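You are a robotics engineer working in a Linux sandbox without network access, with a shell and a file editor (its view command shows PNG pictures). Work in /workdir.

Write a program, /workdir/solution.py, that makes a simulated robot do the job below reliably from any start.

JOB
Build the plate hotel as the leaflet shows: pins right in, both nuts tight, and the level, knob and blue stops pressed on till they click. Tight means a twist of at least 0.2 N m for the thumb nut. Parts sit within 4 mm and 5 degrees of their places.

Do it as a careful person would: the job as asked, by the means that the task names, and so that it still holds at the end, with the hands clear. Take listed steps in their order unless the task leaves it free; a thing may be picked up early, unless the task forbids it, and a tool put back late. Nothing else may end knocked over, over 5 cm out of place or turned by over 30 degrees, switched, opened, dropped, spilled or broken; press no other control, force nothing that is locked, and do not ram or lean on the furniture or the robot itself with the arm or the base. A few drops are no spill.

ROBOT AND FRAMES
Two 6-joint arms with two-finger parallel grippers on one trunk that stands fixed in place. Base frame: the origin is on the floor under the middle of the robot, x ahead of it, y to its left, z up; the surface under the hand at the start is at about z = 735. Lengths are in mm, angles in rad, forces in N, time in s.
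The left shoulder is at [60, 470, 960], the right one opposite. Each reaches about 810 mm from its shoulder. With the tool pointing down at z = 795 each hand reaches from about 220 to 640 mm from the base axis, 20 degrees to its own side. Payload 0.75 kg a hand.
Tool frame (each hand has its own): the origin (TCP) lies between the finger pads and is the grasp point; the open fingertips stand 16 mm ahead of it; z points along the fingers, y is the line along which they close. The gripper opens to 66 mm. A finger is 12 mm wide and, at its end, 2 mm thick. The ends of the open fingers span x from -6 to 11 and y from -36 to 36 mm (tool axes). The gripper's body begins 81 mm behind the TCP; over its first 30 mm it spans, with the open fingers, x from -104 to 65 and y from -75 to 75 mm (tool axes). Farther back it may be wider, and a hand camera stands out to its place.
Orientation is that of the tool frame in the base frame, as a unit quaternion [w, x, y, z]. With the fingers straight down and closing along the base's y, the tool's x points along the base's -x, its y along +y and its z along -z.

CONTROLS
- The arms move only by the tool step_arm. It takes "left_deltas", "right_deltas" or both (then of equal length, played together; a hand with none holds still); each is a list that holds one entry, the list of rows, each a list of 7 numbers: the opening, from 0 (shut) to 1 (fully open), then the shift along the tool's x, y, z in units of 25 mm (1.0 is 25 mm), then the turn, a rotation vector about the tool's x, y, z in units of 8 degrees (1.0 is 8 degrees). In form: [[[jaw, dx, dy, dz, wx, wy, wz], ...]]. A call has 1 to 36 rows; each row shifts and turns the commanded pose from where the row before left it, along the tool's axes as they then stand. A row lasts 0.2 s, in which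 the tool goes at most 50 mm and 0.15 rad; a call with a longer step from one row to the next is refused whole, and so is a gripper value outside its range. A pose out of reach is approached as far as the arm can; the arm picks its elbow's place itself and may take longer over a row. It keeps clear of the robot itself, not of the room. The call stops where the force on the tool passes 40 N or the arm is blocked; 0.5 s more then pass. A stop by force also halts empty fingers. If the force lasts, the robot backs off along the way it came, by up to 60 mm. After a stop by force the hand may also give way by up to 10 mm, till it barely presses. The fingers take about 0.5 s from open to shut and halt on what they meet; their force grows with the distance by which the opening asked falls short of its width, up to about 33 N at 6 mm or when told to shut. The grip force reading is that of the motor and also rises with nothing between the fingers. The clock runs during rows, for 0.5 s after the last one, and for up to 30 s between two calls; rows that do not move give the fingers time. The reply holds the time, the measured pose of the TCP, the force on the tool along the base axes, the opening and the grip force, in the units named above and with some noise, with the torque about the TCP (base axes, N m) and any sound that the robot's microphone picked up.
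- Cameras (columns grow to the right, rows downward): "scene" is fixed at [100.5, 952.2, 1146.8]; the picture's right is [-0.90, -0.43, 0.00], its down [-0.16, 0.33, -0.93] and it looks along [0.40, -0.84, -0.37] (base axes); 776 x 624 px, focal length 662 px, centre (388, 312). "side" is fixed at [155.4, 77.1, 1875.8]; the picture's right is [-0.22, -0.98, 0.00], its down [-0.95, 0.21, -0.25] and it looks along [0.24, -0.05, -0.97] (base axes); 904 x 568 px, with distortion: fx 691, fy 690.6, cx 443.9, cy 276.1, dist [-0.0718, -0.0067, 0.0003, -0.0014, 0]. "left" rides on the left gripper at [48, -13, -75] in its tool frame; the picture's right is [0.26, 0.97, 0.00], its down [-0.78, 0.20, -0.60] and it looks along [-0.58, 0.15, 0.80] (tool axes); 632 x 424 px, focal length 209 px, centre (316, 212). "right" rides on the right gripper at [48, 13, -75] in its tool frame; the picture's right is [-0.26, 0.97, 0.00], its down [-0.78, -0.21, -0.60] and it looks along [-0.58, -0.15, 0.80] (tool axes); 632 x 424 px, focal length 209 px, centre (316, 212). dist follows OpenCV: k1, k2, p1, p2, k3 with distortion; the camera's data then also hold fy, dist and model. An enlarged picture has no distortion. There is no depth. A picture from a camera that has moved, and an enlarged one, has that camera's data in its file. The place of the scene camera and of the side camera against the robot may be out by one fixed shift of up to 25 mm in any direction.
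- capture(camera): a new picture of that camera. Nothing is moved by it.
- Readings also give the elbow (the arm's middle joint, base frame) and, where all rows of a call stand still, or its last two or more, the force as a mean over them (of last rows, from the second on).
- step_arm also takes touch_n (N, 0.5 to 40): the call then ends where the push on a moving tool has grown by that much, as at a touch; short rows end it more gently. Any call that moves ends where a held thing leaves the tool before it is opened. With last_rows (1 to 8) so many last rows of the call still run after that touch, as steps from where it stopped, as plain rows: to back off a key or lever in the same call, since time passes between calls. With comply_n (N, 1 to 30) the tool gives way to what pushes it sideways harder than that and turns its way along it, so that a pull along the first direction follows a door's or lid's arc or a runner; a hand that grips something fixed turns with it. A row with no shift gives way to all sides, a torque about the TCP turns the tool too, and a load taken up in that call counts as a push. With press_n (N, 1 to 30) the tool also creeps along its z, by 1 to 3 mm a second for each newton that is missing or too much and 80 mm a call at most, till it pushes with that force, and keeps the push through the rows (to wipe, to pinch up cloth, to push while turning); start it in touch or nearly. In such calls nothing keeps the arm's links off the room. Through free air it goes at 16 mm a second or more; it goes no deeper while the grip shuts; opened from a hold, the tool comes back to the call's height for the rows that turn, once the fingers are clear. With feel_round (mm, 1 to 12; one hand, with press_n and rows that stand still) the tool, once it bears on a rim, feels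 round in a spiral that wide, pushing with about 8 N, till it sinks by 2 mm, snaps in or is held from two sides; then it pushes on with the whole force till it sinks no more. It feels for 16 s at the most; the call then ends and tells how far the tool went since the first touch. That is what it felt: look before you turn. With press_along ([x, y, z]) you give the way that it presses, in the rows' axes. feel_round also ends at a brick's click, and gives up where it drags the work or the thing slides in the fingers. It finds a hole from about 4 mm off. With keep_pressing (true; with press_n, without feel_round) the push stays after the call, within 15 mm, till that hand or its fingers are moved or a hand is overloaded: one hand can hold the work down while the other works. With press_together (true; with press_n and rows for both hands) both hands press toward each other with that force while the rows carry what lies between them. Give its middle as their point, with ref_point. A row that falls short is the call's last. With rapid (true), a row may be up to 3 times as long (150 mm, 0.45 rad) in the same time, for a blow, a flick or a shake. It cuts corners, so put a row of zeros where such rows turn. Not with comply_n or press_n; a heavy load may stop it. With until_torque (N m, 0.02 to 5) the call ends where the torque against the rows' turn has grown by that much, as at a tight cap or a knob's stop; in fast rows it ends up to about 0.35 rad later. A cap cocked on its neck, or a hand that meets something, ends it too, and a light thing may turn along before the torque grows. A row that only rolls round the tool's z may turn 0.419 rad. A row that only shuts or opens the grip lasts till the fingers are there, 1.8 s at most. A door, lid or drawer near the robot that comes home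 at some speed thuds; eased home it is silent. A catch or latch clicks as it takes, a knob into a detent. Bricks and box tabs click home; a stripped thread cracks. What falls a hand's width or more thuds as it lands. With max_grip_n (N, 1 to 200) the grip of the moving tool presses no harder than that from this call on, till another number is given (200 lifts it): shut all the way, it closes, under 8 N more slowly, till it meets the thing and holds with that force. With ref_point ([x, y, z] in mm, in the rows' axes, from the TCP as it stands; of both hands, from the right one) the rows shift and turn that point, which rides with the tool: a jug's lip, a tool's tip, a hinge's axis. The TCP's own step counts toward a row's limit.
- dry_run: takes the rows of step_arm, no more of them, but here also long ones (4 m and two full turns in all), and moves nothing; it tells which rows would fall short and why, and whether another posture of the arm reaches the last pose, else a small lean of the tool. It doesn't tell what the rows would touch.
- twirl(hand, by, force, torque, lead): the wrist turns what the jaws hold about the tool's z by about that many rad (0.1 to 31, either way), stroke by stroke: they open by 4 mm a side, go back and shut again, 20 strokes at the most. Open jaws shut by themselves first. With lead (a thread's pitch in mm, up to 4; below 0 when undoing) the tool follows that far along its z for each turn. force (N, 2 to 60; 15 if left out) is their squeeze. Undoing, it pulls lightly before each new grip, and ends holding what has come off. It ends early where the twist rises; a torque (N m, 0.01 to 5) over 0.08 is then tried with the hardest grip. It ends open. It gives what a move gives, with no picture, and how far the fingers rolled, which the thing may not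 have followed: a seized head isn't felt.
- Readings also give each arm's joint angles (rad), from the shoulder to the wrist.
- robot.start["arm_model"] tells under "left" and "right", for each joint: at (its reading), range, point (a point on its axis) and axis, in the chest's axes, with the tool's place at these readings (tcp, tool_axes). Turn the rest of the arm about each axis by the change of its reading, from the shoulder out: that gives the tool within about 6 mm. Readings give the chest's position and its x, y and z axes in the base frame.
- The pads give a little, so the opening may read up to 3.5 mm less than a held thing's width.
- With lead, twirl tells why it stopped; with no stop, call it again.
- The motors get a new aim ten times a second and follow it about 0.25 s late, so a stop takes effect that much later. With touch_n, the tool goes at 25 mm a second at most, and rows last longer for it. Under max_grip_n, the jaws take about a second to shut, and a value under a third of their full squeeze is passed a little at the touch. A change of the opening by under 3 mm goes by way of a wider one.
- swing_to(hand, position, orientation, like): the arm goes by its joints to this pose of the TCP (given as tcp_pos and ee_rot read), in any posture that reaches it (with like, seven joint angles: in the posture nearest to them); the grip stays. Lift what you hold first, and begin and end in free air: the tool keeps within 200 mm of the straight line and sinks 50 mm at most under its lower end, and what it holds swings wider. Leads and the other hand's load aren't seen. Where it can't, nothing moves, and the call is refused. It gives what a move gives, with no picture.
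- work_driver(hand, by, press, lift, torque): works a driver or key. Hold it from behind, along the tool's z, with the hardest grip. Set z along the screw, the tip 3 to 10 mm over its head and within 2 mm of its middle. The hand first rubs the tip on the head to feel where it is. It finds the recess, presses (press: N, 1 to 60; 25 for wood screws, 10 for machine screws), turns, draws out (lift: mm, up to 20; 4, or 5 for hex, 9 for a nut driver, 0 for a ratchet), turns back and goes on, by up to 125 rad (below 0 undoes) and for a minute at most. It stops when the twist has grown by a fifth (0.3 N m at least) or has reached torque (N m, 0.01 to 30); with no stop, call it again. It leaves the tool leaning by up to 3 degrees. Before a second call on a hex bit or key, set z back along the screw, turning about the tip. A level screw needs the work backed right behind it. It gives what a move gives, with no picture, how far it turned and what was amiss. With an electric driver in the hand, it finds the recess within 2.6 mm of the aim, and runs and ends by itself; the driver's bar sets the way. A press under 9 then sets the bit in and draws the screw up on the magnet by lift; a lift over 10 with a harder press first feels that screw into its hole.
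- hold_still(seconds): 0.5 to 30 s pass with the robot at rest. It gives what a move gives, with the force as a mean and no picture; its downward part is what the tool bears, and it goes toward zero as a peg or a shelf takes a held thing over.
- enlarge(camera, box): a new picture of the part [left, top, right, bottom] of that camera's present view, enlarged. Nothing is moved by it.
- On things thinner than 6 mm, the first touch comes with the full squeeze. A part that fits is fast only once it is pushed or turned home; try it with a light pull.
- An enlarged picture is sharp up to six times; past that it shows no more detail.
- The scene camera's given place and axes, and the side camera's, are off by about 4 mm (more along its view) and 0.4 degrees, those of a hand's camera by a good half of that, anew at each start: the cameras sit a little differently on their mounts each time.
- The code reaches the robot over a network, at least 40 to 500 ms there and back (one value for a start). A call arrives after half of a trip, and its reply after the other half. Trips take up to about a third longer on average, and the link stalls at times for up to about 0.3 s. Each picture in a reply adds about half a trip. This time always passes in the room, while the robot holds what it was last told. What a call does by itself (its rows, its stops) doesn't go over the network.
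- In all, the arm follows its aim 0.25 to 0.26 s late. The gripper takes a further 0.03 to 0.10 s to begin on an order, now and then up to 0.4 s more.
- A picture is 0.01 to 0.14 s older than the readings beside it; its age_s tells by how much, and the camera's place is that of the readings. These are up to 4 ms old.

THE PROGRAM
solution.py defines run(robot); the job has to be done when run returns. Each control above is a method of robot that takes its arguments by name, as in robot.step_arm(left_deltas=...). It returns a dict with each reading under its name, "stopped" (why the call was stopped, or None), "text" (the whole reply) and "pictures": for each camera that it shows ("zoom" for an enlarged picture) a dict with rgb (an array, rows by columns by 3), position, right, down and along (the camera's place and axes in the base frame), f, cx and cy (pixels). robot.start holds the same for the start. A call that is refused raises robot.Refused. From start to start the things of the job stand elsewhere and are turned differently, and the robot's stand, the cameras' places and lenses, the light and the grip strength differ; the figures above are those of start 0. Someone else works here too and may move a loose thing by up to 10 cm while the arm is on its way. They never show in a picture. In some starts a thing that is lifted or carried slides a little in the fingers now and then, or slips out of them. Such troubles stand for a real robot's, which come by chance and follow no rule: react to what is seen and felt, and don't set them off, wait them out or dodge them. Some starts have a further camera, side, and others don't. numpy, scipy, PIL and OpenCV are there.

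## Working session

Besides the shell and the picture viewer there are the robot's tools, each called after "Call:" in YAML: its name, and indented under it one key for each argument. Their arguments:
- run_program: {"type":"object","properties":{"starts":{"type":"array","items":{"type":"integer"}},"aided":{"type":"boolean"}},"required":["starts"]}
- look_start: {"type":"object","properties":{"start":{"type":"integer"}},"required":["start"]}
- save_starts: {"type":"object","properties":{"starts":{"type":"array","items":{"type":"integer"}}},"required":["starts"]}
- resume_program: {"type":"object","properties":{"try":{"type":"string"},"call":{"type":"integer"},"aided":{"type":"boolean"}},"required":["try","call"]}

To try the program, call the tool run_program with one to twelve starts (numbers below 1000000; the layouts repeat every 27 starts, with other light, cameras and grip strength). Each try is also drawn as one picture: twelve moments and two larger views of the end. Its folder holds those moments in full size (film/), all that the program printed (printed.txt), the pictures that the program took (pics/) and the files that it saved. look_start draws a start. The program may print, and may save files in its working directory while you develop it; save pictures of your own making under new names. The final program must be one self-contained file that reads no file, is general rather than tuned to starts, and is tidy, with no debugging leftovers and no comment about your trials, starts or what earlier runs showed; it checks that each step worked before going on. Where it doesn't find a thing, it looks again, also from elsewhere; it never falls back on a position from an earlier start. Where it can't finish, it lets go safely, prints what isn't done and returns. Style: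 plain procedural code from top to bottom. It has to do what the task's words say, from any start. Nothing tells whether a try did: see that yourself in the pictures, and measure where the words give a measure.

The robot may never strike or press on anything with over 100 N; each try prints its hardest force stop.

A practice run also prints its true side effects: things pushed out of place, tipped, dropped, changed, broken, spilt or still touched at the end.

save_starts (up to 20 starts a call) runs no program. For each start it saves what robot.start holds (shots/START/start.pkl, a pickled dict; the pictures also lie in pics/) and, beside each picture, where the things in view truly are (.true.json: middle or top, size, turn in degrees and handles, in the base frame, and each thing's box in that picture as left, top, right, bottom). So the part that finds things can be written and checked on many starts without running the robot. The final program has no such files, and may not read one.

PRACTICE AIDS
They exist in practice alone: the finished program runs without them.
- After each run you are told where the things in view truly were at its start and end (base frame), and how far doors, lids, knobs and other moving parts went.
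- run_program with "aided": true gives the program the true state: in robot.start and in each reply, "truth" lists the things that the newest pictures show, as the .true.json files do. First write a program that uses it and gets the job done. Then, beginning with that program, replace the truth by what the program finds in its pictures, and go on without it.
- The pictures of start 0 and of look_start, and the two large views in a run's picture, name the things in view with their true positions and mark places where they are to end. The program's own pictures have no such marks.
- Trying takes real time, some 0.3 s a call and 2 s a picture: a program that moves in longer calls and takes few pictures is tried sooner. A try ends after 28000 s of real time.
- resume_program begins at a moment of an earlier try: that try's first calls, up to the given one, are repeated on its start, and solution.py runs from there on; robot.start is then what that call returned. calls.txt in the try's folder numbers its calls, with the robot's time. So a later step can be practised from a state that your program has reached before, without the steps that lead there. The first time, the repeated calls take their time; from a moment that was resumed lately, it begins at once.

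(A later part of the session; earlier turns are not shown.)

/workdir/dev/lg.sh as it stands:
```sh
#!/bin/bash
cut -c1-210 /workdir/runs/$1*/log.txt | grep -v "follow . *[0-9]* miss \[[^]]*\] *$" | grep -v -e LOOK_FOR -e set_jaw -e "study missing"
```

```bash
cd /workdir; sed -i 's#runs/\$1\*/log.txt#runs/$1/log.txt#' dev/lg.sh; for s in 0 11 15 19 20; do echo "== $s"; dev/lg.sh 030_start$s | grep -E "HAUL|play|ASIDE|reply|LOOK_AGAIN|GIVE_UP|FAILED|SURVEY" | awk -F'[[ ]' '$2<=400' | cut -c1-180; done
```

```text
== 0
[32 67]  SURVEY None
[32 67]  PLAN ASIDE nest@[ 311. -161.] right -> [ 264. -309.  735.] | pick lean 0 az -14 cam low c 0.0+0.0 | put lean 0 az 0 cam top c 0.0+0.0 | total 0.0
[55 96]  PLAN ASIDE upright@[ 480. -225.] right -> [ 551. -251.  742.] | pick lean 0 az -55 cam top c 0.0+0.0 | put lean 0 az -131 cam top c 0.0+0.0 | total 0.0
[76 120]  PLAN ASIDE bar@[258.  63.] left -> [553. 313. 735.] | pick lean 7 az -113 cam low c 0.0+0.0 | put lean 8 az -79 cam low c 0.0+0.0 | total 0.0
[101 157]  PLAN ASIDE pin@[390. 160.] left -> [352. 207. 743.] | pick lean 0 az 76 cam top c 0.0+0.0 | put lean 0 az 0 cam top c 0.0+0.0 | total 0.0
[120 179]  PLAN ASIDE pin@[248. -64.] left -> [284. 176. 743.] | pick lean 7 az 180 cam low c 0.0+0.2 | put lean 8 az -56 cam low c 0.1+0.0 | total 0.4
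[143 207]  PLAN ASIDE nut@[ 582. -148.] right -> [ 638. -212.  735.] | pick lean 30 az 15 cam top c 0.2+0.0 | put lean 30 az 10 cam top c 0.1+0.0 | total 0.3
[167 239]  HAUL from [491.  17.] -1.0 [(array([60., 76.]), 12, np.float64(30.0)), (array([-135.,  -60.]), 12, np.float64(0.0))]
[178 253]   LOOK_AGAIN True
[190 270]  HAULED to [561. -30.] -5.0
[190 270]  HAUL from [561. -30.] -5.0 [(array([-60.,  76.]), 12, np.float64(8.0)), (array([-135.,  -60.]), 12, np.float64(22.0))]
[195 282]          reply ['left hand out of reach, approached as far as the arm can: row 3 (row 3: the arm would meet']
[195 282]   glide FAILED
[209 302]  HAULED to [562. -31.] -5.0
[209 302]  HAUL from [562. -31.] -5.0 [(array([-60.,  76.]), 12, np.float64(8.0)), (array([-135.,  -60.]), 12, np.float64(22.0))]
[224 322]   play True [(array([-13.,  14.,  10.]), array([-3., 11., -2.]), 31.1), (array([ -6., -27.,  17.]), array([ 21., -22.,   2.]), 32.8)]
[232 332]  HAULED to [461. -10.] -13.0
[232 332]  HAUL from [461. -10.] -13.0 [(array([-60.,  76.]), 12, np.float64(8.0)), (array([138., -60.]), 12, np.float64(38.0))]
[250 368]   play True [(array([-14.,   7.,   0.]), array([-18., -11.,  -4.]), 30.9), (array([ 6., -4.,  4.]), array([15., -9.,  4.]), 32.5)]
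[258 377]  HAULED to [432. -42.] -63.0
[258 377]  HAUL from [432. -42.] -63.0 [(array([-135.,  -60.]), 4, np.float64(0.0)), (array([138., -60.]), 4, np.float64(0.0))]
[258 377]   travel FAILED
[270 392]  HAULED to [432. -42.] -63.0
[270 392]  HAUL from [432. -42.] -63.0 [(array([-135.,  -60.]), 4, np.float64(0.0)), (array([138., -60.]), 4, np.float64(0.0))]
[285 410]       reply ['stopped in row 4 (left hand): the held thing left the tool']
[285 410]   play False [(array([-0.,  4.,  0.]), array([0., 0., 0.]), 0.1), (array([-0., -0., -1.]), array([0., 0., 0.]), 30.8)]
[296 421]   LOOK_AGAIN True
[296 421]  HAULED to [431. -43.] -63.0
[296 421]  HAUL from [431. -43.] -63.0 [(array([-135.,  -60.]), 4, np.float64(0.0)), (array([138., -60.]), 4, np.float64(0.0))]
[312 440]       reply ['stopped in row 5 (left hand): the held thing left the tool']
[312 440]   play False [(array([-0., -1.,  0.]), array([0., 0., 0.]), 0.2), (array([-7., -4., -0.]), array([0., 0., 0.]), 31.3)]
[323 452]   LOOK_AGAIN True
[323 452]  HAULED to [429. -41.] -65.0
[323 452]  HAUL from [429. -41.] -65.0 [(array([-135.,  -60.]), 4, np.float64(0.0)), (array([138., -60.]), 4, np.float64(0.0))]
[338 470]   play True [(array([-13.,   3.,  10.]), array([-31., -18.,  -2.]), 32.8), (array([11., -0.,  0.]), array([ 15., -13.,   0.]), 32.9)]
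[346 479]  HAULED to [428. -35.] -79.0
[346 479]  HAUL from [428. -35.] -79.0 [(array([-135.,  -60.]), 1, np.float64(0.0)), (array([138., -60.]), 1, np.float64(0.0))]
[359 493]   play True [(array([-15.,   4.,   9.]), array([-28., -15.,  -1.]), 33.0), (array([ 5., -2., -9.]), array([  9., -11.,  -1.]), 31.8)]
[367 502]  HAULED to [428. -35.] -81.0
[367 502]  HAUL from [428. -35.] -81.0 [(array([-135.,  -60.]), 1, np.float64(0.0)), (array([138., -60.]), 1, np.float64(0.0))]
[382 518]       reply ['stopped in row 3 (left hand): the held thing left the tool']
[382 518]   play False [(array([ 6., -3., -0.]), array([0., 0., 0.]), 0.1), (array([1., 1., 3.]), array([0., 0., 0.]), 30.7)]
[393 531]   LOOK_AGAIN True
[393 531]  HAULED to [427. -34.] -81.0
[393 531]  HAUL from [427. -34.] -81.0 [(array([-135.,  -60.]), 1, np.float64(0.0)), (array([138., -60.]), 1, np.float64(0.0))]
== 11
[76 152]  SURVEY None
[76 152]  PLAN ASIDE nest@[441.  92.] right -> [ 729. -378.  735.] | pick lean 23 az 89 cam low c 0.1+0.0 | put lean 23 az 17 cam low c 0.0+0.0 | total 1.1
[98 187]  PLAN ASIDE bar@[290. -58.] right -> [ 618. -427.  735.] | pick lean 0 az 127 cam low c 0.0+0.0 | put lean 0 az 0 cam top c 0.0+0.0 | total 0.0
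[121 223]  PLAN ASIDE pin@[ 261. -183.] right -> [ 413. -399.  743.] | pick lean 15 az -177 cam top c 0.1+0.0 | put lean 15 az -141 cam top c 0.0+0.0 | total 0.1
[144 258]  HAUL from [597. -76.] 1.0 [(array([-60.,  76.]), 12, np.float64(38.0)), (array([-135.,  -60.]), 12, np.float64(30.0))]
[161 294]       reply ['stopped in row 18 (right hand): the held thing left the tool']
[161 294]   play False [(array([-4.,  5.,  2.]), array([0., 0., 0.]), 28.5), (array([-4., -3.,  1.]), array([0., 0., 0.]), 0.0)]
[169 305]  HAULED to [491. -64.] 3.0
[169 305]  HAUL from [491. -64.] 3.0 [(array([-60.,  76.]), 12, np.float64(8.0)), (array([138., -60.]), 12, np.float64(30.0))]
[183 342]   play True [(array([-15.,   6.,   6.]), array([-32., -21.,  -1.]), 31.3), (array([10.,  5., -6.]), array([ 5., -1.,  1.]), 32.9)]
[191 353]  HAULED to [424. -48.] -27.0
[191 353]  HAUL from [424. -48.] -27.0 [(array([-135.,  -60.]), 12, np.float64(0.0)), (array([138., -60.]), 12, np.float64(0.0))]
[207 386]   play True [(array([-14.,   1.,   8.]), array([-33., -20.,  -2.]), 32.6), (array([10.,  3., -1.]), array([10., -7.,  0.]), 32.6)]
[215 396]  HAULED to [422. -32.] -73.0
[215 396]  HAUL from [422. -32.] -73.0 [(array([-135.,  -60.]), 3, np.float64(0.0)), (array([138., -60.]), 3, np.float64(0.0))]
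[228 417]   play True [(array([-15.,   6.,   7.]), array([-31., -17.,  -2.]), 32.7), (array([10.,  2., -9.]), array([11., -9., -2.]), 32.4)]
[236 427]  HAULED to [426. -33.] -80.0
[236 427]  HAUL from [426. -33.] -80.0 [(array([-135.,  -60.]), 1, np.float64(0.0)), (array([138., -60.]), 1, np.float64(0.0))]
[253 452]   play True [(array([-16.,   6.,   7.]), array([-30., -14.,  -1.]), 33.0), (array([ 6., -2.,  8.]), array([ 9., -8., -1.]), 31.9)]
[261 462]  HAULED to [427. -32.] -81.0
[261 462]  HAUL from [427. -32.] -81.0 [(array([-135.,  -60.]), 1, np.float64(0.0)), (array([138., -60.]), 1, np.float64(0.0))]
[275 484]   play True [(array([-15.,   7.,   8.]), array([-27., -14.,  -1.]), 33.1), (array([ 3., -4., -1.]), array([ 8., -9., -1.]), 31.7)]
[283 495]  HAULED to [428. -32.] -82.0
[283 495]  HAUL from [428. -32.] -82.0 [(array([-135.,  -60.]), 1, np.float64(0.0)), (array([138., -60.]), 1, np.float64(0.0))]
[298 517]       reply ['stopped in row 3 (left hand): the held thing left the tool']
[298 517]   play False [(array([ 5., -2.,  4.]), array([0., 0., 0.]), 0.0), (array([2., 1., 3.]), array([0., 0., 0.]), 30.7)]
[306 528]  HAULED to [425. -31.] -83.0
== 15
[35 84]  SURVEY None
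[35 84]  PLAN ASIDE nest@[329. 194.] left -> [330. 259. 735.] | pick lean 0 az 59 cam top c 0.0+0.0 | put lean 0 az 0 cam top c 0.0+0.0 | total 0.0
[59 125]  PLAN ASIDE bar@[382. -30.] right -> [ 626. -442.  735.] | pick lean 0 az -29 cam low c 0.0+0.0 | put lean 0 az 0 cam top c 0.0+0.0 | total 0.0
[81 161]  PLAN ASIDE pin@[410. 103.] left -> [538. 262. 743.] | pick lean 0 az 36 cam low c 0.0+0.0 | put lean 0 az 0 cam top c 0.0+0.0 | total 0.0
[103 195]  PLAN ASIDE pin@[ 285. -189.] right -> [ 438. -449.  743.] | pick lean 0 az -101 cam low c 0.0+0.0 | put lean 0 az 0 cam top c 0.0+0.0 | total 0.0
[126 230]  PLAN ASIDE stop@[552.  86.] left -> [637. 152. 735.] | pick lean 30 az -19 cam low c 0.2+0.0 | put lean 30 az -23 cam low c 0.0+0.0 | total 0.2
[150 265]  HAUL from [ 629. -105.] 172.0 [(array([138., -60.]), 12, np.float64(30.0)), (array([-60.,  76.]), 12, np.float64(38.0))]
[163 290]   play True [(array([ 8., -9., -4.]), array([18.,  2.,  4.]), 31.1), (array([ 9.,  5., -6.]), array([ 9., -6.,  2.]), 28.6)]
[171 300]  HAULED to [ 460. -112.] 169.0
[171 300]  HAUL from [ 460. -112.] 169.0 [(array([138., -60.]), 12, np.float64(0.0)), (array([-60.,  76.]), 12, np.float64(8.0))]
[186 326]   play True [(array([-4., 16.,  5.]), array([12., 13., -2.]), 32.5), (array([ -9., -13.,   2.]), array([ 10., -19.,  -3.]), 29.8)]
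[194 336]  HAULED to [453. -38.] -164.0
[194 336]  HAUL from [453. -38.] -164.0 [(array([-135.,  -60.]), 12, np.float64(23.0)), (array([138., -60.]), 12, np.float64(0.0))]
[209 362]       reply ['stopped in row 13 (left hand): the held thing left the tool']
[209 362]   play False [(array([-4.,  3.,  2.]), array([0., 0., 0.]), 0.1), (array([-3., -5., -1.]), array([0., 0., 0.]), 32.3)]
[220 378]   LOOK_AGAIN True
[220 378]  HAULED to [433. -43.] -141.0
[220 378]  HAUL from [433. -43.] -141.0 [(array([-135.,  -60.]), 8, np.float64(0.0)), (array([138., -60.]), 8, np.float64(0.0))]
[235 405]       reply ['stopped in row 17 (left hand): the held thing left the tool']
[235 405]   play False [(array([-1.,  1.,  0.]), array([0., 0., 0.]), 0.2), (array([-0., -1.,  2.]), array([0., 0., 0.]), 32.2)]
[246 418]   LOOK_AGAIN True
[246 418]  HAULED to [445. -32.] -99.0
[246 418]  HAUL from [445. -32.] -99.0 [(array([-135.,  -60.]), 1, np.float64(0.0)), (array([60., 76.]), 1, np.float64(0.0))]
[260 442]   play True [(array([11., -7., -8.]), array([14.,  7., -0.]), 33.5), (array([-13., -10.,   2.]), array([-1., -3., -0.]), 28.9)]
[268 451]  HAULED to [445. -28.] -95.0
== 19
[41 77]  SURVEY None
[41 77]  PLAN ASIDE nest@[ 287. -176.] right -> [ 631. -278.  735.] | pick lean 15 az 1 cam low c 0.1+0.0 | put lean 15 az 10 cam low c 0.0+0.0 | total 0.1
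[63 105]  PLAN ASIDE upright@[ 434. -235.] right -> [ 396. -445.  742.] | pick lean 0 az -34 cam top c 0.0+0.0 | put lean 0 az 145 cam top c 0.0+0.0 | total 0.0
[74 116]     LOOK_AGAIN True
[74 116]  PLAN ASIDE upright@[ 458. -285.] right -> [ 512. -301.  742.] | pick lean 0 az 70 cam low c 0.0+0.0 | put lean 0 az 164 cam top c 0.0+0.0 | total 0.0
[97 143]  PLAN ASIDE bar@[248.  61.] left -> [503. 577. 735.] | pick lean 8 az 176 cam top c 0.0+0.0 | put lean 8 az -107 cam top c 0.0+0.0 | total 1.0
[119 176]  PLAN ASIDE pin@[235. -64.] right -> [ 268. -270.  743.] | pick lean 23 az -169 cam low c 0.1+0.0 | put lean 22 az 109 cam low c 0.1+0.0 | total 0.2
[141 208]  PLAN ASIDE nut@[ 515. -165.] right -> [ 446. -283.  735.] | pick lean 0 az -138 cam top c 0.0+0.0 | put lean 0 az 0 cam top c 0.0+0.0 | total 0.0
[162 234]  HAUL from [465.  14.] 173.0 [(array([138., -60.]), 12, np.float64(8.0)), (array([-60.,  76.]), 12, np.float64(23.0))]
[176 259]       reply ['stopped in row 23 (left hand): the held thing left the tool']
[176 259]   play False [(array([  2., -10.,  -2.]), array([0., 0., 0.]), 0.0), (array([8., 7., 3.]), array([0., 0., 0.]), 31.8)]
[181 267]        reply ["right hand out of reach, approached as far as the arm can: row 1 (row 1: the arm can't tak"]
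[184 269]  HAULED to [457. -28.] -161.0
[184 269]  HAUL from [457. -28.] -161.0 [(array([-135.,  -60.]), 12, np.float64(15.0)), (array([60., 76.]), 12, np.float64(0.0))]
[199 291]       reply ['stopped in row 8 (left hand): the held thing left the tool']
[199 291]   play False [(array([-4.,  3.,  2.]), array([0., 0., 0.]), 0.0), (array([2., 1., 4.]), array([0., 0., 0.]), 29.0)]
[207 300]  HAULED to [441. -24.] -156.0
[207 300]  HAUL from [441. -24.] -156.0 [(array([-135.,  -60.]), 11, np.float64(8.0)), (array([138., -60.]), 11, np.float64(0.0))]
[222 324]   play True [(array([ 9., -7., -9.]), array([ 6.,  6., -2.]), 33.6), (array([-12.,  -3.,   7.]), array([-13.,   7.,  -1.]), 31.2)]
[230 332]  HAULED to [438. -27.] -94.0
== 20
[32 66]  SURVEY None
[32 66]  PLAN ASIDE nest@[ 316. -263.] right -> [ 338. -287.  735.] | pick lean 0 az -62 cam top c 0.0+0.0 | put lean 0 az 0 cam top c 0.0+0.0 | total 0.0
[53 93]  PLAN ASIDE upright@[ 482. -332.] right -> [ 708. -423.  742.] | pick lean 0 az -79 cam top c 0.0+0.0 | put lean 0 az -175 cam top c 0.0+0.0 | total 0.0
[74 118]  PLAN ASIDE upright@[480. 274.] left -> [647. 387. 742.] | pick lean 15 az -92 cam low c 0.1+0.6 | put lean 15 az -12 cam low c 0.1+0.0 | total 0.7
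[96 150]  PLAN ASIDE bar@[310. -69.] right -> [ 557. -345.  735.] | pick lean 0 az 95 cam low c 0.0+0.0 | put lean 0 az 0 cam top c 0.0+0.0 | total 0.0
[120 183]  PLAN ASIDE pin@[346.  91.] left -> [530. 259. 743.] | pick lean 0 az 78 cam low c 0.0+0.0 | put lean 0 az 0 cam top c 0.0+0.0 | total 0.0
[143 214]  PLAN ASIDE pin@[ 279. -180.] right -> [ 488. -291.  743.] | pick lean 0 az -167 cam top c 0.0+0.0 | put lean 0 az 0 cam top c 0.0+0.0 | total 0.0
[165 244]  HAUL from [523. -19.] 92.0 [(array([138., -60.]), 12, np.float64(15.0)), (array([-60.,  76.]), 12, np.float64(0.0))]
[179 267]   play True [(array([5., 3., 0.]), array([16.,  7., -0.]), 38.2), (array([-14.,  -6.,   6.]), array([-14.,   7.,  -1.]), 29.9)]
[187 276]  HAULED to [439. -25.] 124.0
[187 276]  HAUL from [439. -25.] 124.0 [(array([138., -60.]), 12, np.float64(0.0)), (array([-60.,  76.]), 12, np.float64(8.0))]
[202 298]   play True [(array([-1., 17.,  8.]), array([19., 15.,  0.]), 32.6), (array([ -9., -11.,   5.]), array([  6., -17.,  -3.]), 29.3)]
[210 307]  HAULED to [453. -36.] -174.0
[210 307]  HAUL from [453. -36.] -174.0 [(array([138., -60.]), 9, np.float64(23.0)), (array([-60.,  76.]), 9, np.float64(23.0))]
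[223 327]   play True [(array([-4., 17.,  4.]), array([ 7.,  4., -1.]), 38.1), (array([ -9., -13.,   2.]), array([ 18., -22.,  -2.]), 29.1)]
[231 336]  HAULED to [455. -41.] -127.0
[231 336]  HAUL from [455. -41.] -127.0 [(array([-135.,  -60.]), 7, np.float64(0.0)), (array([138., -60.]), 7, np.float64(0.0))]
[244 359]   play True [(array([11., -4.,  0.]), array([19., 10.,  1.]), 33.1), (array([-17.,  -1.,  15.]), array([-28.,  17.,  -3.]), 33.1)]
[252 367]  HAULED to [437. -28.] -100.0
[252 367]  HAUL from [437. -28.] -100.0 [(array([-135.,  -60.]), 1, np.float64(0.0)), (array([138., -60.]), 1, np.float64(0.0))]
[267 384]   play True [(array([11., -6., -5.]), array([12.,  8., -0.]), 33.0), (array([-14.,  -2.,   6.]), array([-21.,  13.,  -1.]), 32.3)]
[275 392]  HAULED to [437. -28.] -98.0
[275 392]  HAUL from [437. -28.] -98.0 [(array([-135.,  -60.]), 1, np.float64(0.0)), (array([138., -60.]), 1, np.float64(0.0))]
[289 407]   play True [(array([ 9., -5., -7.]), array([11.,  8., -1.]), 33.5), (array([-13.,  -4.,   6.]), array([-17.,   9.,  -1.]), 31.3)]
[297 416]  HAULED to [438. -28.] -96.0
```

```bash
cd /workdir; cat > dev/ev.sh <<'E'
#!/bin/bash
# events of a run
/workdir/dev/lg.sh $1 | awk -F'[[ ]' -v a=${2:-0} -v b=${3:-99999} '$2>=a && $2<=b' | grep -E "PLAN|reply|LOOK_AGAIN|GIVE_UP|FAILED|(TAKE|GRASP|CARRY|INSERT|PUSH_HOME|IS_DONE) False|end$" | grep -v -E "heard: a snap'\]|twist|torque" | sed -E 's/ \| pick.*total/ t/; s/ +/ /g; s/\[ /[/g; s/\.( |\])/\1/g' | cut -c1-130
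E
chmod +x dev/ev.sh; for s in 24 21; do echo "== $s"; dev/ev.sh 030_start$s; done
```

```text
== 24
[32 64] PLAN upright@[420 -296] right -> [481 -36 749] t 0.7 0.2s
[61 103] PLAN upright@[435 333] left -> [481 83 749] t 1.6 0.1s
[92 153] PLAN pin@[223 -159] right -> [395 -345 743] t 0.4 0.6s
[114 189] PLAN pin@[397 -344] right -> [466 -36 769] t 1.6 0.1s
[176 256] PLAN pin@[322 232] left -> [382 455 743] t 0.0 0.2s
[199 290] PLAN pin@[382 455] left -> [466 84 769] t 1.7 0.0s
[229 330] PLAN bar@[227 28] left -> [251 101 735] t 1.1 0.8s
[250 355] PLAN bar@[251 99] left -> [479 24 934] t 2.0 0.3s
[279 392] PLAN nut@[545 221] left -> [480 84 951] t 0.8 0.2s
[310 429] IS_DONE False
[395 650] glide FAILED
[395 650] PLAN nut@[619 -151] right -> [481 -36 951] t 0.9 0.1s
[427 690] IS_DONE False
[515 920] PLAN knob@[521 455] left -> [479 24 944] t 0.3 0.1s
[548 962] reply ['heard: snap']
[589 1016] PLAN nest@[279 -276] right -> [385 -38 799] t 0.7 0.4s
[613 1054] PUSH_HOME False
[631 1073] PLAN nest@[293 501] left -> [385 83 799] t 0.8 0.2s
[662 1115] PLAN stop@[545 358] left -> [310 83 825] t 0.7 1.6s
[684 1145] reply ['heard: snap']
[691 1150] PLAN stop@[601 -257] right -> [311 -36 826] t 0.9 0.8s
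[717 1188] reply ['heard: snap']
[724 1194] PLAN nest@[282 -470] right -> [387 -35 869] t 0.6 0.6s
[732 1212] GRASP False
[732 1212] TAKE False
[732 1212] PLAN nest@[298 322] left -> [385 83 869] t 0.9 0.9s
[765 1252] reply ['stopped in row 3 (left hand): the held thing left the tool']
[765 1252] glide FAILED
[770 1257] INSERT False
[781 1274] LOOK_AGAIN False
[781 1274] GIVE_UP None
[788 1287] PLAN nest@[358 -441] right -> [381 -31 869] t 0.6 0.6s
[818 1329] PLAN nest@[282 -469] right -> [382 91 866] t 5.5 0.5s
[833 1351] LOOK_AGAIN False
[833 1351] GRASP False
[833 1351] TAKE False
[929 1515] CHECKPOINT 929 end
== 21
[44 94] PLAN upright@[445 -271] right -> [479 -36 749] t 0.5 0.1s
[75 143] PLAN upright@[432 334] left -> [478 83 749] t 0.5 0.1s
[105 198] PLAN pin@[208 168] left -> [436 395 743] t 0.3 0.5s
[126 237] PLAN pin@[441 397] left -> [463 82 769] t 1.7 0.1s
[158 288] PLAN pin@[243 -74] right -> [411 -209 743] t 0.2 0.3s
[180 331] PLAN pin@[415 -209] right -> [464 -38 769] t 2.2 0.1s
[211 379] PLAN bar@[239 40] left -> [476 22 934] t 2.8 0.4s
[244 430] PLAN nut@[651 -116] right -> [479 -37 951] t 1.6 0.3s
[276 479] IS_DONE False
[364 727] PLAN nut@[561 88] left -> [479 82 951] t 3.2 0.2s
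[399 789] reply ['the left tool went since the first touch: [9.7, 0.4, -5.4]', 'stopped in row 1 (left hand): it sank and bears ag
[423 826] reply ['the left tool went since the first touch: [10.7, 0.9, -5.8]', 'stopped in row 1 (left hand): it sank and bears a
[443 858] reply ['the left tool went since the first touch: [8.6, 1.6, -5.8]', 'stopped in row 1 (left hand): it sank and bears ag
[461 888] reply ['the left tool went since the first touch: [9.6, 1.6, -5.8]', 'stopped in row 1 (left hand): it sank and bears ag
[485 923] reply ['the left tool went since the first touch: [1.5, -3.9, -5.8]', 'stopped in row 1 (left hand): it sank and bears a
[507 966] reply ['the left tool went since the first touch: [-2.3, -0.1, -0.2]']
[511 970] INSERT False
[523 989] GIVE_UP None
[523 989] PLAN nut@[600 102] left -> [480 81 951] t 1.2 0.1s
[554 1036] IS_DONE False
[638 1285] PLAN knob@[543 328] left -> [478 22 944] t 0.3 0.2s
[660 1320] reply ['heard: snap']
[699 1384] PLAN nest@[293 268] left -> [384 84 799] t 2.9 0.4s
[731 1430] PLAN nest@[279 -222] right -> [383 -36 799] t 3.5 0.2s
[805 1532] PLAN stop@[544 -250] right -> [309 -37 826] t 0.7 1.6s
[826 1569] reply ['heard: snap']
[833 1576] PLAN stop@[590 283] left -> [311 83 828] t 0.7 0.8s
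[856 1616] reply ['heard: snap']
[863 1624] PLAN nest@[296 436] left -> [386 82 870] t 1.0 0.6s
```

```bash
cd /workdir; dev/lg.sh 030_start24 | awk -F'[[ ]' '$2>=724 && $2<=840' | sed -E 's/ +/ /g; s/\[ /[/g' | cut -c1-170 | grep -v "follow [lr] [0-9]* miss \[[^]]*\] *$"
```

```text
[724 1194] see stop True moved [-0.1 -0.6 0.5] 0.8 n 55 0.98/40/4 0.98/39/2 0.98/37/0
[724 1194] RELEASE None
[724 1194] IS_DONE True
[724 1194] IS_DONE True
[724 1194] CHECKPOINT 724 nest
[724 1194] PLAN nest@[282. -470.] right -> [387. -35. 869.] | pick lean 23 az 112 cam top c 0.2+0.0 | put lean 22 az -0 cam top c 0.0+0.0 | total 0.6 0.6s
[727 1203] see nest True moved [-0.1 1.7 0.9] 0.1 n 400 0.93/356/3 0.93/357/2 0.93/356/1
[732 1212] GRASP False
[732 1212] TAKE False
[732 1212] CHECKPOINT 732 nest
[732 1212] PLAN nest@[298. 322.] left -> [385. 83. 869.] | pick lean 0 az 73 cam low c 0.0+0.0 | put lean 0 az 21 cam low c 0.0+0.0 | total 0.9 0.9s
[736 1221] see nest True moved [0.1 -0.5 0.8] 0.1 n 273 0.92/254/2 0.92/255/2 0.92/255/2
[740 1227] GRASP True
[743 1229] see nest True moved [0.4 0.1 0.4] 0.4 n 177 0.95/159/2 0.95/157/1 0.95/160/0
[743 1229] TAKE True
[744 1233] follow l 11 miss [-2.3 -0.4 -2.3] off [1. -27.3 27.6] rot [-0.1 0.2 -0.5] w 29.3 F [-3. 4. -2.] Mz 0.01
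[744 1233] CARRY True
[746 1233] see nest True moved [0. -0. 0.1] 0.1 n 175 0.89/142/1 0.89/144/0 0.89/144/0
[746 1233] see upright True moved [-0.6 -0.7 -0.2] 0.3 n 47 0.96/38/0 0.96/37/0 0.96/37/0
[747 1236] follow l 4 miss [0.7 0.7 0.3] off [-1. 0.4 32.7] rot [-0.4 0.1 0.2] w 29.3 F [-6. 5. -2.] Mz -0.03
[749 1236] see nest True moved [-0. -0. 0.] 0.2 n 161 0.82/128/1 0.84/129/0 0.84/130/0
[749 1236] see upright None moved [0. -0. 0.] 0.0 n 7 0.71/6/1
[750 1238] follow l 1 miss [0.2 0.8 -4. ] off [-0.9 0.2 24.1] rot [0.1 0.1 -0. ] w 29.3 F [-2. 2. -2.] Mz 0.02
[751 1239] follow l 1 miss [0.2 -1.3 2.9] off [1.5 0.3 26.8] rot [0.1 -0.3 -0. ] w 29.3 F [-3. 4. -2.] Mz -0.01
[752 1240] follow l 1 miss [-0.2 0.1 -0.5] off [-0.1 -0.2 24.8] rot [0. 0. -0.] w 29.3 F [2. -0. 0.] Mz 0.04
[753 1242] bear_on True w 29.3 off [-0.1 0.7 17.8] rot [-0.2 -0.2 -0.1] w 29.3 F [-0. 0. 1.] Mz -0.02
[755 1242] see nest True moved [-0. 0. -0.1] 0.1 n 175 0.86/138/1 0.86/137/1 0.87/138/0
[755 1242] see upright True moved [-2.5 -0.9 -1.3] 4.9 n 21 0.90/16/0 0.90/16/0 0.78/17/2
[756 1244] follow l 2 miss [3.6 -2.9 -14.5] off [-0.8 2.9 17.4] rot [-0.7 0.3 2.5] w 29.3 F [17. -20. -10.] Mz 0.38
[758 1244] see nest True moved [0. 0. -0.2] 0.4 n 169 0.83/132/13 0.86/136/2 0.83/134/0
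[758 1244] see upright True moved [-2.2 0.5 -1.5] 1.5 n 25 0.68/15/1 0.81/19/6 0.86/24/1
[759 1246] follow l 1 miss [2.6 -2.1 -1.6] off [0.6 2.8 17.9] rot [0.2 -0.6 1.3] w 29.7 F [23. -28. -10.] Mz 0.51
[760 1247] follow l 1 miss [-0.2 0.9 1.1] off [-1.5 0.1 19.3] rot [0.5 0. 0.5] w 29.7 F [21. -25. -10.] Mz 0.7
[761 1249] bear_on True w 30.0 off [-1.7 -1.3 19.9] rot [-0.2 -0.1 -0. ] w 30.0 F [6. -8. -13.] Mz 0.69
[762 1250] relax None w 30.1 off [-2.7 -2.3 19.7] rot [-0.5 0.1 -0.1] w 30.1 F [14. -16. -14.] Mz 0.69
[764 1250] see nest True moved [1.3 -1.3 -1.2] 5.3 n 184 0.16/31/5 0.74/130/80 0.87/151/18
[764 1250] see upright True moved [-2.6 5.3 -1.4] 2.8 n 44 0.70/27/4 0.62/35/2 0.77/29/2
[765 1252] reply ['stopped in row 3 (left hand): the held thing left the tool']
[765 1252] follow l STOPPED 2 miss [-6.9 3.7 8. ] off [2.5 -5.9 41.3] rot [0.4 -0.7 -4. ] w 0.0 F [3. -3. 2.] Mz -0.05
[765 1252] glide FAILED
[767 1252] see nest False moved [0. 0. -0.] 0.0 n 83 0.22/14/0 0.26/22/9 0.28/23/3
[767 1252] see upright None moved [0. 0. -0.] 0.0 n 0 0.00/0/0
[768 1254] follow l 2 miss [-1.4 0.9 -0.5] off [-0.9 -0.6 31.3] rot [-0.3 0.3 0.3] w 0.0 F [-3. 3. -1.] Mz -0.03
[769 1256] follow l 1 miss [0.3 -1.1 -0.2] off [2. 1.6 26.9] rot [0.1 -0.2 -0.2] w 0.0 F [1. -1. 2.] Mz 0.0
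[770 1257] follow l 1 miss [-0. 0.3 -0.4] off [0.2 1.1 24.9] rot [-0. 0. -0.] w 0.0 F [6. -6. 1.] Mz -0.01
[770 1257] INSERT False
[781 1274] LOOK_AGAIN False
[781 1274] GIVE_UP None
[788 1287] CHECKPOINT 788 nest
[788 1287] PLAN nest@[358. -441.] right -> [381. -31. 869.] | pick lean 23 az 107 cam top c 0.2+0.0 | put lean 22 az -1 cam top c 0.0+0.0 | total 0.6 0.6s
[791 1293] see nest True moved [2. -0.6 0.9] 0.0 n 394 0.93/350/4 0.93/349/2 0.93/349/1
[795 1299] GRASP True
[797 1301] see nest True moved [-0.1 -0.2 0.4] 0.4 n 332 0.87/273/2 0.87/273/1 0.88/274/0
[797 1301] TAKE True
[799 1311] follow r 39 miss [-3.1 -0.5 2. ] off [0.4 -28.5 31.7] rot [-0.4 0.3 0.2] w 29.5 F [-3. -5. -3.] Mz -0.02
[799 1311] CARRY True
[801 1311] see nest True moved [-0.1 0.1 -0. ] 0.2 n 330 0.82/261/1 0.81/261/0 0.81/261/0
[801 1311] see upright True moved [-0.7 -0.5 -0.6] 0.3 n 96 0.89/74/2 0.90/76/1 0.88/77/0
[802 1314] follow r 4 miss [0.2 -0.4 -0.5] off [0.4 0.2 32.1] rot [-0.1 -0.2 0.1] w 29.5 F [-3. -4. -2.] Mz 0.01
[804 1314] see nest True moved [-0. 0. 0.] 0.2 n 313 0.88/260/1 0.87/260/0 0.88/262/0
[804 1314] see upright True moved [-0.4 -0. 0. ] 0.1 n 18 1.00/14/1 1.00/14/0 1.00/14/0
[805 1316] follow r 1 miss [0.2 0.3 0.3] off [-0.3 0.3 28. ] rot [0.2 0.1 0. ] w 29.5 F [1. 0. -0.] Mz -0.02
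[806 1318] follow r 1 miss [-0. 0.3 -1.4] off [0.1 -0.1 23.9] rot [-0. -0.1 -0.3] w 29.5 F [-3. -3. -1.] Mz 0.05
[807 1319] bear_on True w 29.5 off [0.4 0.6 15.8] rot [-0.1 0. -0.1] w 29.5 F [1. 1. -0.] Mz -0.01
[809 1319] see nest True moved [-0. -0. -0.] 0.0 n 328 0.85/259/0 0.84/259/0 0.85/260/0
[809 1319] see upright True moved [0.6 -0.1 0.2] 0.6 n 38 0.97/29/1 1.00/30/0 0.98/33/0
[810 1322] bear_on True w 29.5 off [-0.6 0.7 1.6] rot [0.1 0.3 0.1] w 29.5 F [-0. 1. -0.] Mz 0.0
[811 1324] press True w 29.5 off [-0.4 0.1 0.7] rot [-0.2 0.4 0. ] w 29.5 F [4. 4. 3.] Mz -0.03
[812 1325] relax None w 29.5 off [-0.3 0.2 0.8] rot [-0.3 0.6 -0.1] w 29.5 F [-0. -1. -3.] Mz 0.01
[814 1325] see nest True moved [0.1 -0. -0.5] 0.7 n 329 0.83/257/10 0.84/260/0 0.84/260/0
[814 1325] see upright True moved [0.2 -0.1 0.2] 0.1 n 79 0.86/58/0 0.86/58/0 0.86/58/0
[814 1325] PUSH_HOME True
[814 1325] INSERT True
[818 1329] see nest True moved [0.1 -0.1 -0.2] 0.7 n 414 0.91/347/2 0.92/349/1 0.92/350/0
[818 1329] RELEASE None
[818 1329] IS_DONE True
[818 1329] CHECKPOINT 818 nest
[818 1329] PLAN nest@[282. -469.] right -> [382. 91. 866.] | pick lean 45 az 112 cam top c 0.4+0.2 | put lean 45 az -2 cam top c 0.7+0.0 | total 5.5 0.5s
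[822 1340] see nest False moved [0. 0. 0.] 0.0 n 351 0.01/2/1 0.01/2/1 0.01/5/4
[825 1343] see nest False moved [0. -0. -0.] 0.0 n 353 0.00/0/0 0.00/0/0 0.00/1/7
[833 1351] LOOK_AGAIN False
[833 1351] GRASP False
[833 1351] TAKE False
[833 1351] IS_DONE True
```

View /workdir/runs/030_start24/film.png

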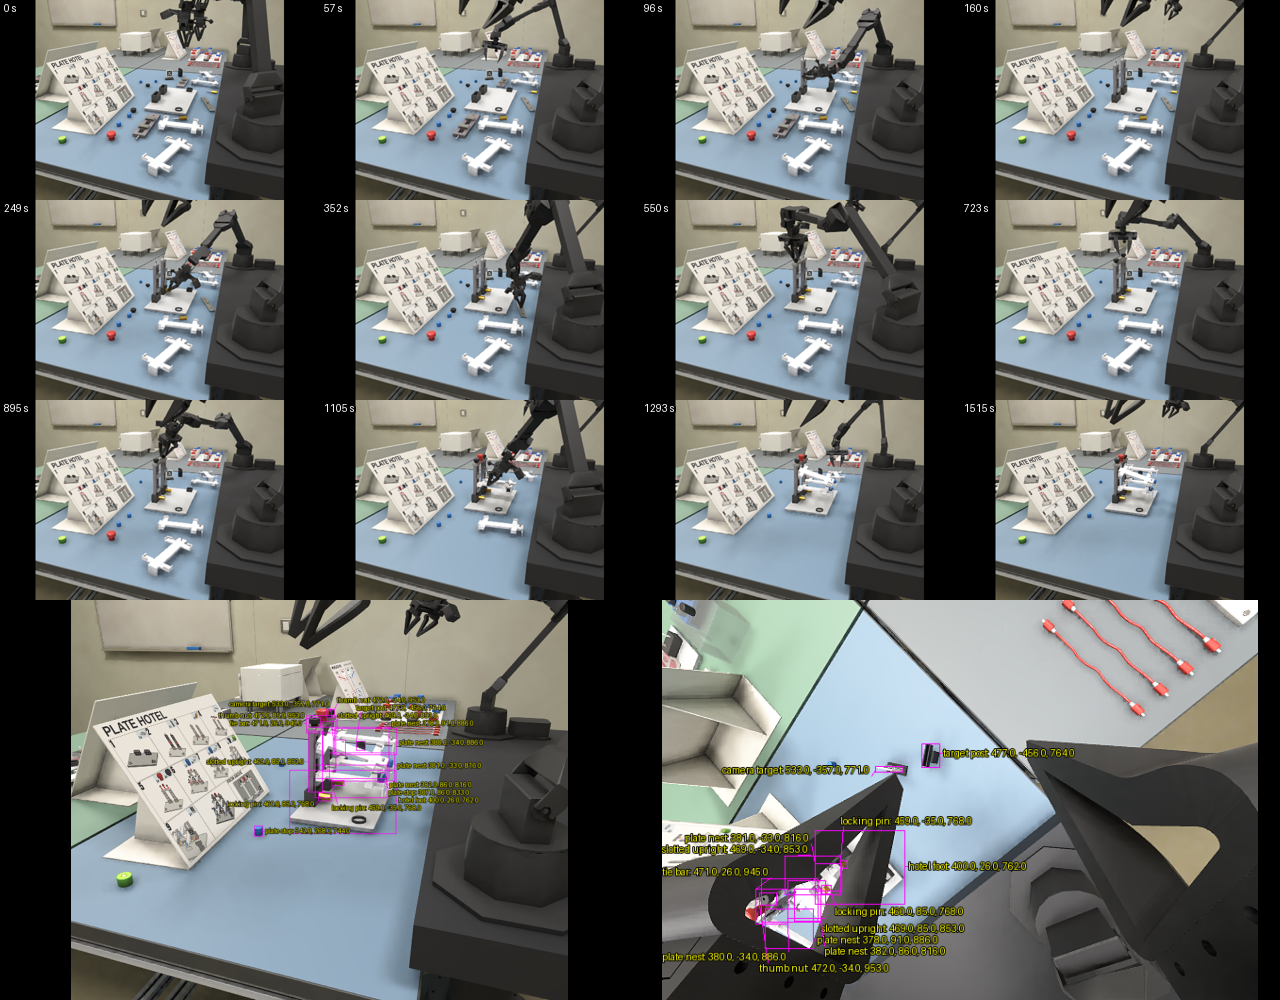

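```bash
cd /workdir; cat > dev/ev.sh <<'E'
#!/bin/bash
# events of a run; plans are shown only before trouble
/workdir/dev/lg.sh $1 | awk -F'[[ ]' -v a=${2:-0} -v b=${3:-99999} '$2>=a && $2<=b' | grep -E "PLAN|STROKE|reply|LOOK_AGAIN|GIVE_UP|FAILED|(TAKE|CARRY|INSERT|PUSH_HOME) False|end$" | grep -v -E "heard: (a )?snap'\]|twist|torque" | sed -E 's/ \| pick.*total/ t/; s/ +/ /g; s/\[ /[/g; s/\.( |\])/\1/g; s/ [0-9.]+s$//; s/^\[([0-9]+) [0-9]+\]/\1/' | cut -c1-110 | awk '/PLAN|STROKE/{if(p!="")n=n" "k; p=$0; k=$1":"substr($3,1,4); next} {if(n!="")print "  ok"n; n=""; if(p!="")print p; p=""; print "     "$0} END{print "  ok"n; if(p!="")print p}'
E
for s in 9 12 16 18 25; do echo "== $s"; dev/ev.sh 030_start$s; done; for s in 0 11 15 19 20; do echo "== $s"; dev/ev.sh 030_start$s $(grep "PLAN upr" runs/030_start$s/log.txt | head -1 | awk -F'[[ ]' '{print $2}'); done
```

```text
== 9
  ok 38:upri 70:upri 101:pin@ 123:pin@ 156:pin@ 178:pin@ 209:bar@
241 PLAN nut@[584 -287] right -> [534 -94 951] t 0.9
     249 TAKE False
249 PLAN nut@[584 -287] right -> [534 -94 951] t 0.9
     257 LOOK_AGAIN True
     257 TAKE False
  ok 257:nut@ 288:righ 379:nut@ 418:left
540 PLAN knob@[619 399] left -> [533 -33 944] t 0.6
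     570 reply ['the left tool went since the first touch: [0.5, 0.8, -10.8]', 'heard: snap', 'stopped in row 1 (le
  ok 613:nest 642:nest 674:stop 704:stop
735 PLAN nest@[366 234] left -> [439 27 866] t 0.8
     773 PUSH_HOME False
     773 glide FAILED
     779 glide FAILED
     781 glide FAILED
     781 glide FAILED
     785 glide FAILED
     787 glide FAILED
     787 glide FAILED
     791 glide FAILED
     793 glide FAILED
     793 glide FAILED
     797 glide FAILED
     799 glide FAILED
     799 glide FAILED
     803 glide FAILED
     805 glide FAILED
     805 glide FAILED
     809 glide FAILED
     811 glide FAILED
     811 glide FAILED
     815 glide FAILED
     817 glide FAILED
     817 glide FAILED
     821 glide FAILED
     827 glide FAILED
     829 glide FAILED
     829 glide FAILED
     833 glide FAILED
     833 glide FAILED
     833 INSERT False
     846 GIVE_UP None
  ok 846:nest 879:nest 912:stop
943 PLAN stop@[620 -195] right -> [364 -93 895] t 1.2
== 12
  ok 32:upri 62:upri 94:pin@ 118:pin@ 173:pin@ 195:pin@
226 PLAN bar@[268 -20] right -> [534 -31 934] t 2.5
     255 PUSH_HOME False
  ok 274:nut@ 307:righ
398 PLAN nut@[621 110] left -> [537 28 951] t 1.6
     430 reply ['the left tool went since the first touch: [0.0, -0.7, -0.1]']
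  ok 458:left 580:knob 649:nest 680:nest 712:stop 745:stop
779 PLAN nest@[356 -271] right -> [442 -90 869] t 0.8
     807 PUSH_HOME False
     822 PUSH_HOME False
  ok 841:nest 873:stop 906:stop 938:post 971:leve
1004 PLAN target@[653 -468] right -> [403 -169 793] t 0.2
     1039 CHECKPOINT 1039 end
  ok
== 16
  ok 44:upri 75:upri 106:pin@ 129:pin@ 170:pin@ 192:pin@ 226:bar@ 247:bar@ 277:nut@ 318:righ 402:nut@
435 STROKE right 18 37.5
     439 glide FAILED
     441 glide FAILED
     443 glide FAILED
443 STROKE right 18 37.5
     457 glide FAILED
  ok 457:righ 544:knob 606:nest 638:nest 667:stop 697:stop 728:nest
757 PLAN nest@[294 336] left -> [381 -21 867] t 2.6
     803 PUSH_HOME False
     818 PUSH_HOME False
     847 glide FAILED
     849 glide FAILED
     849 glide FAILED
     852 glide FAILED
     854 glide FAILED
     854 glide FAILED
     858 glide FAILED
     860 glide FAILED
     860 glide FAILED
     860 glide FAILED
     860 glide FAILED
     860 glide FAILED
     860 glide FAILED
     864 glide FAILED
     866 glide FAILED
     866 glide FAILED
     866 glide FAILED
     866 glide FAILED
     866 glide FAILED
     866 glide FAILED
     881 INSERT False
     893 GIVE_UP None
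893 PLAN nest@[443 203] left -> [376 -25 864] t 0.7
     903 reply ['stopped in row 11 (left hand): the held thing left the tool']
     903 travel FAILED
     903 CARRY False
     914 LOOK_AGAIN False
     914 GIVE_UP None
  ok 943:nest 973:stop 1003:stop 1035:post 1064:leve
1095 PLAN target@[506 -540] right -> [342 -219 792] t 0.2
     1129 CHECKPOINT 1129 end
  ok
== 18
  ok 32:upri 67:upri 101:pin@ 122:pin@ 154:pin@ 174:pin@ 203:bar@ 225:bar@ 255:nut@ 298:left 382:nut@ 417:righ 517:knob 585:nest 616:nest 648:stop 682:stop
713 PLAN nest@[293 256] left -> [383 77 869] t 0.9
     784 glide FAILED
     790 glide FAILED
     792 glide FAILED
     792 glide FAILED
     800 PUSH_HOME False
     800 glide FAILED
     802 glide FAILED
     802 glide FAILED
     810 PUSH_HOME False
     810 glide FAILED
     812 glide FAILED
     812 glide FAILED
     820 PUSH_HOME False
     820 glide FAILED
     822 glide FAILED
     822 glide FAILED
     830 PUSH_HOME False
     830 glide FAILED
     832 glide FAILED
     832 glide FAILED
     840 PUSH_HOME False
     840 glide FAILED
     840 glide FAILED
     840 INSERT False
     851 GIVE_UP None
851 PLAN nest@[434 285] left -> [388 69 863] t 0.6
     876 PUSH_HOME False
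  ok
894 PLAN nest@[277 -230] right -> [382 -46 868] t 0.9
== 25
  ok 32:upri 65:upri 110:pin@ 131:pin@ 165:pin@ 188:pin@ 217:bar@ 248:nut@ 278:righ
366 PLAN nut@[589 180] left -> [530 37 951] t 1.1
     375 TAKE False
375 PLAN nut@[588 180] left -> [531 36 951] t 1.1
     386 LOOK_AGAIN True
     386 TAKE False
  ok 386:nut@ 428:left 534:knob 595:nest 627:nest 650:nest 681:stop 711:stop
742 PLAN nest@[315 351] left -> [437 35 868] t 1.8
     765 glide FAILED
     767 glide FAILED
     767 glide FAILED
     767 glide FAILED
     767 glide FAILED
     767 glide FAILED
     767 glide FAILED
     770 glide FAILED
     772 glide FAILED
     772 glide FAILED
     772 glide FAILED
     772 glide FAILED
     772 glide FAILED
     772 glide FAILED
     776 glide FAILED
     778 glide FAILED
     778 glide FAILED
     778 glide FAILED
     778 glide FAILED
     778 glide FAILED
     778 glide FAILED
     782 glide FAILED
     784 glide FAILED
     784 glide FAILED
     784 glide FAILED
     784 glide FAILED
     784 glide FAILED
     784 glide FAILED
     788 glide FAILED
     790 glide FAILED
     790 glide FAILED
     790 glide FAILED
     790 glide FAILED
     790 glide FAILED
     790 glide FAILED
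     794 glide FAILED
     796 glide FAILED
     796 glide FAILED
     796 glide FAILED
     796 glide FAILED
     796 glide FAILED
     796 glide FAILED
     800 glide FAILED
     802 glide FAILED
     802 glide FAILED
     802 glide FAILED
     802 glide FAILED
     802 glide FAILED
     802 glide FAILED
     806 glide FAILED
     808 glide FAILED
     808 glide FAILED
     808 glide FAILED
     808 glide FAILED
     808 glide FAILED
     808 glide FAILED
     812 glide FAILED
     814 glide FAILED
     814 glide FAILED
     814 glide FAILED
     814 glide FAILED
     814 glide FAILED
     814 glide FAILED
     818 glide FAILED
     820 glide FAILED
     820 glide FAILED
     820 glide FAILED
     820 glide FAILED
     820 glide FAILED
     820 glide FAILED
     824 glide FAILED
     826 glide FAILED
     826 glide FAILED
     826 glide FAILED
     826 glide FAILED
     826 glide FAILED
     826 glide FAILED
     830 glide FAILED
     830 glide FAILED
     830 INSERT False
     842 GIVE_UP None
842 PLAN nest@[408 229] left -> [437 35 864] t 0.7
     868 PUSH_HOME False
  ok 896:nest
920 PLAN nest@[609 -287] right -> [441 -84 869] t 1.1
== 0
  ok 465:upri 499:upri 531:pin@ 554:pin@ 585:pin@ 606:pin@ 627:pin@ 679:bar@
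709 PLAN nut@[624 170] left -> [494 35 951] t 1.0
     738 reply ['the left tool went since the first touch: [6.4, 2.7, -5.5]', 'stopped in row 1 (left hand): it san
     759 reply ['the left tool went since the first touch: [-6.6, -1.3, -0.4]']
     778 reply ['the left tool went since the first touch: [-2.3, 0.8, -0.5]']
  ok 789:left 879:nut@ 920:righ 1014:knob 1080:nest
1110 PLAN nest@[362 -386] right -> [418 -97 799] t 0.8
     1135 GIVE_UP None
  ok
1135 PLAN nest@[474 -323] right -> [418 -99 799] t 1.7
== 11
  ok 306:upri 338:upri 369:pin@ 393:pin@ 423:pin@ 445:pin@ 478:bar@ 537:nut@ 581:righ 673:nut@ 704:left
801 PLAN knob@[633 321] left -> [501 -24 944] t 0.4
     835 reply ['the left tool went since the first touch: [-0.4, 1.1, -1.3]', 'heard: snap', 'stopped in row 1 (le
  ok 878:nest 910:nest
943 PLAN stop@[563 -443] right -> [342 -104 826] t 0.7
== 15
  ok 268:upri 300:upri 334:pin@ 357:pin@ 388:pin@ 412:pin@ 446:bar@ 470:bar@ 501:nut@ 532:righ 620:nut@ 652:left
766 PLAN knob@[585 395] left -> [519 -35 944] t 0.5
     798 reply ['the left tool went since the first touch: [0.2, 0.2, -1.4]', 'heard: snap', 'stopped in row 1 (lef
  ok 841:nest 872:nest 905:stop 936:stop 970:nest
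999 PLAN nest@[320 -305] right -> [420 -85 869] t 0.8
== 19
  ok 230:upri 262:upri 295:pin@ 319:pin@ 349:pin@ 369:pin@ 400:bar@ 423:bar@
454 PLAN nut@[448 -281] right -> [507 -93 951] t 0.9
     487 reply ['the right tool went since the first touch: [-0.9, -0.4, -6.5]', 'stopped in row 1 (right hand): it
  ok 498:righ 597:nut@ 629:left 744:knob 806:nest 837:nest 869:stop 898:stop
931 PLAN nest@[301 -345] right -> [414 -85 869] t 0.9
     958 PUSH_HOME False
1009 PLAN nest@[274 313] left -> [425 33 869] t 1.8
     1037 PUSH_HOME False
     1098 glide FAILED
     1100 glide FAILED
     1100 glide FAILED
  ok
== 20
  ok 297:upri 329:upri 361:pin@ 381:pin@ 414:pin@ 436:pin@ 481:bar@ 504:bar@ 533:nut@ 563:left
668 PLAN nut@[711 -167] right -> [507 -95 951] t 2.5
     703 reply ['the right tool went since the first touch: [2.9, -2.0, -0.1]']
     723 reply ['the right tool went since the first touch: [2.4, -2.2, 0.0]']
     742 reply ['the right tool went since the first touch: [1.9, -1.0, 0.0]']
     763 reply ['the right tool went since the first touch: [5.5, 1.8, -5.8]', 'stopped in row 1 (right hand): it s
     787 reply ['the right tool went since the first touch: [0.7, -2.4, -0.1]']
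  ok 815:righ 899:knob 966:nest 998:nest
1029 PLAN stop@[567 -290] right -> [338 -77 824] t 0.7
```

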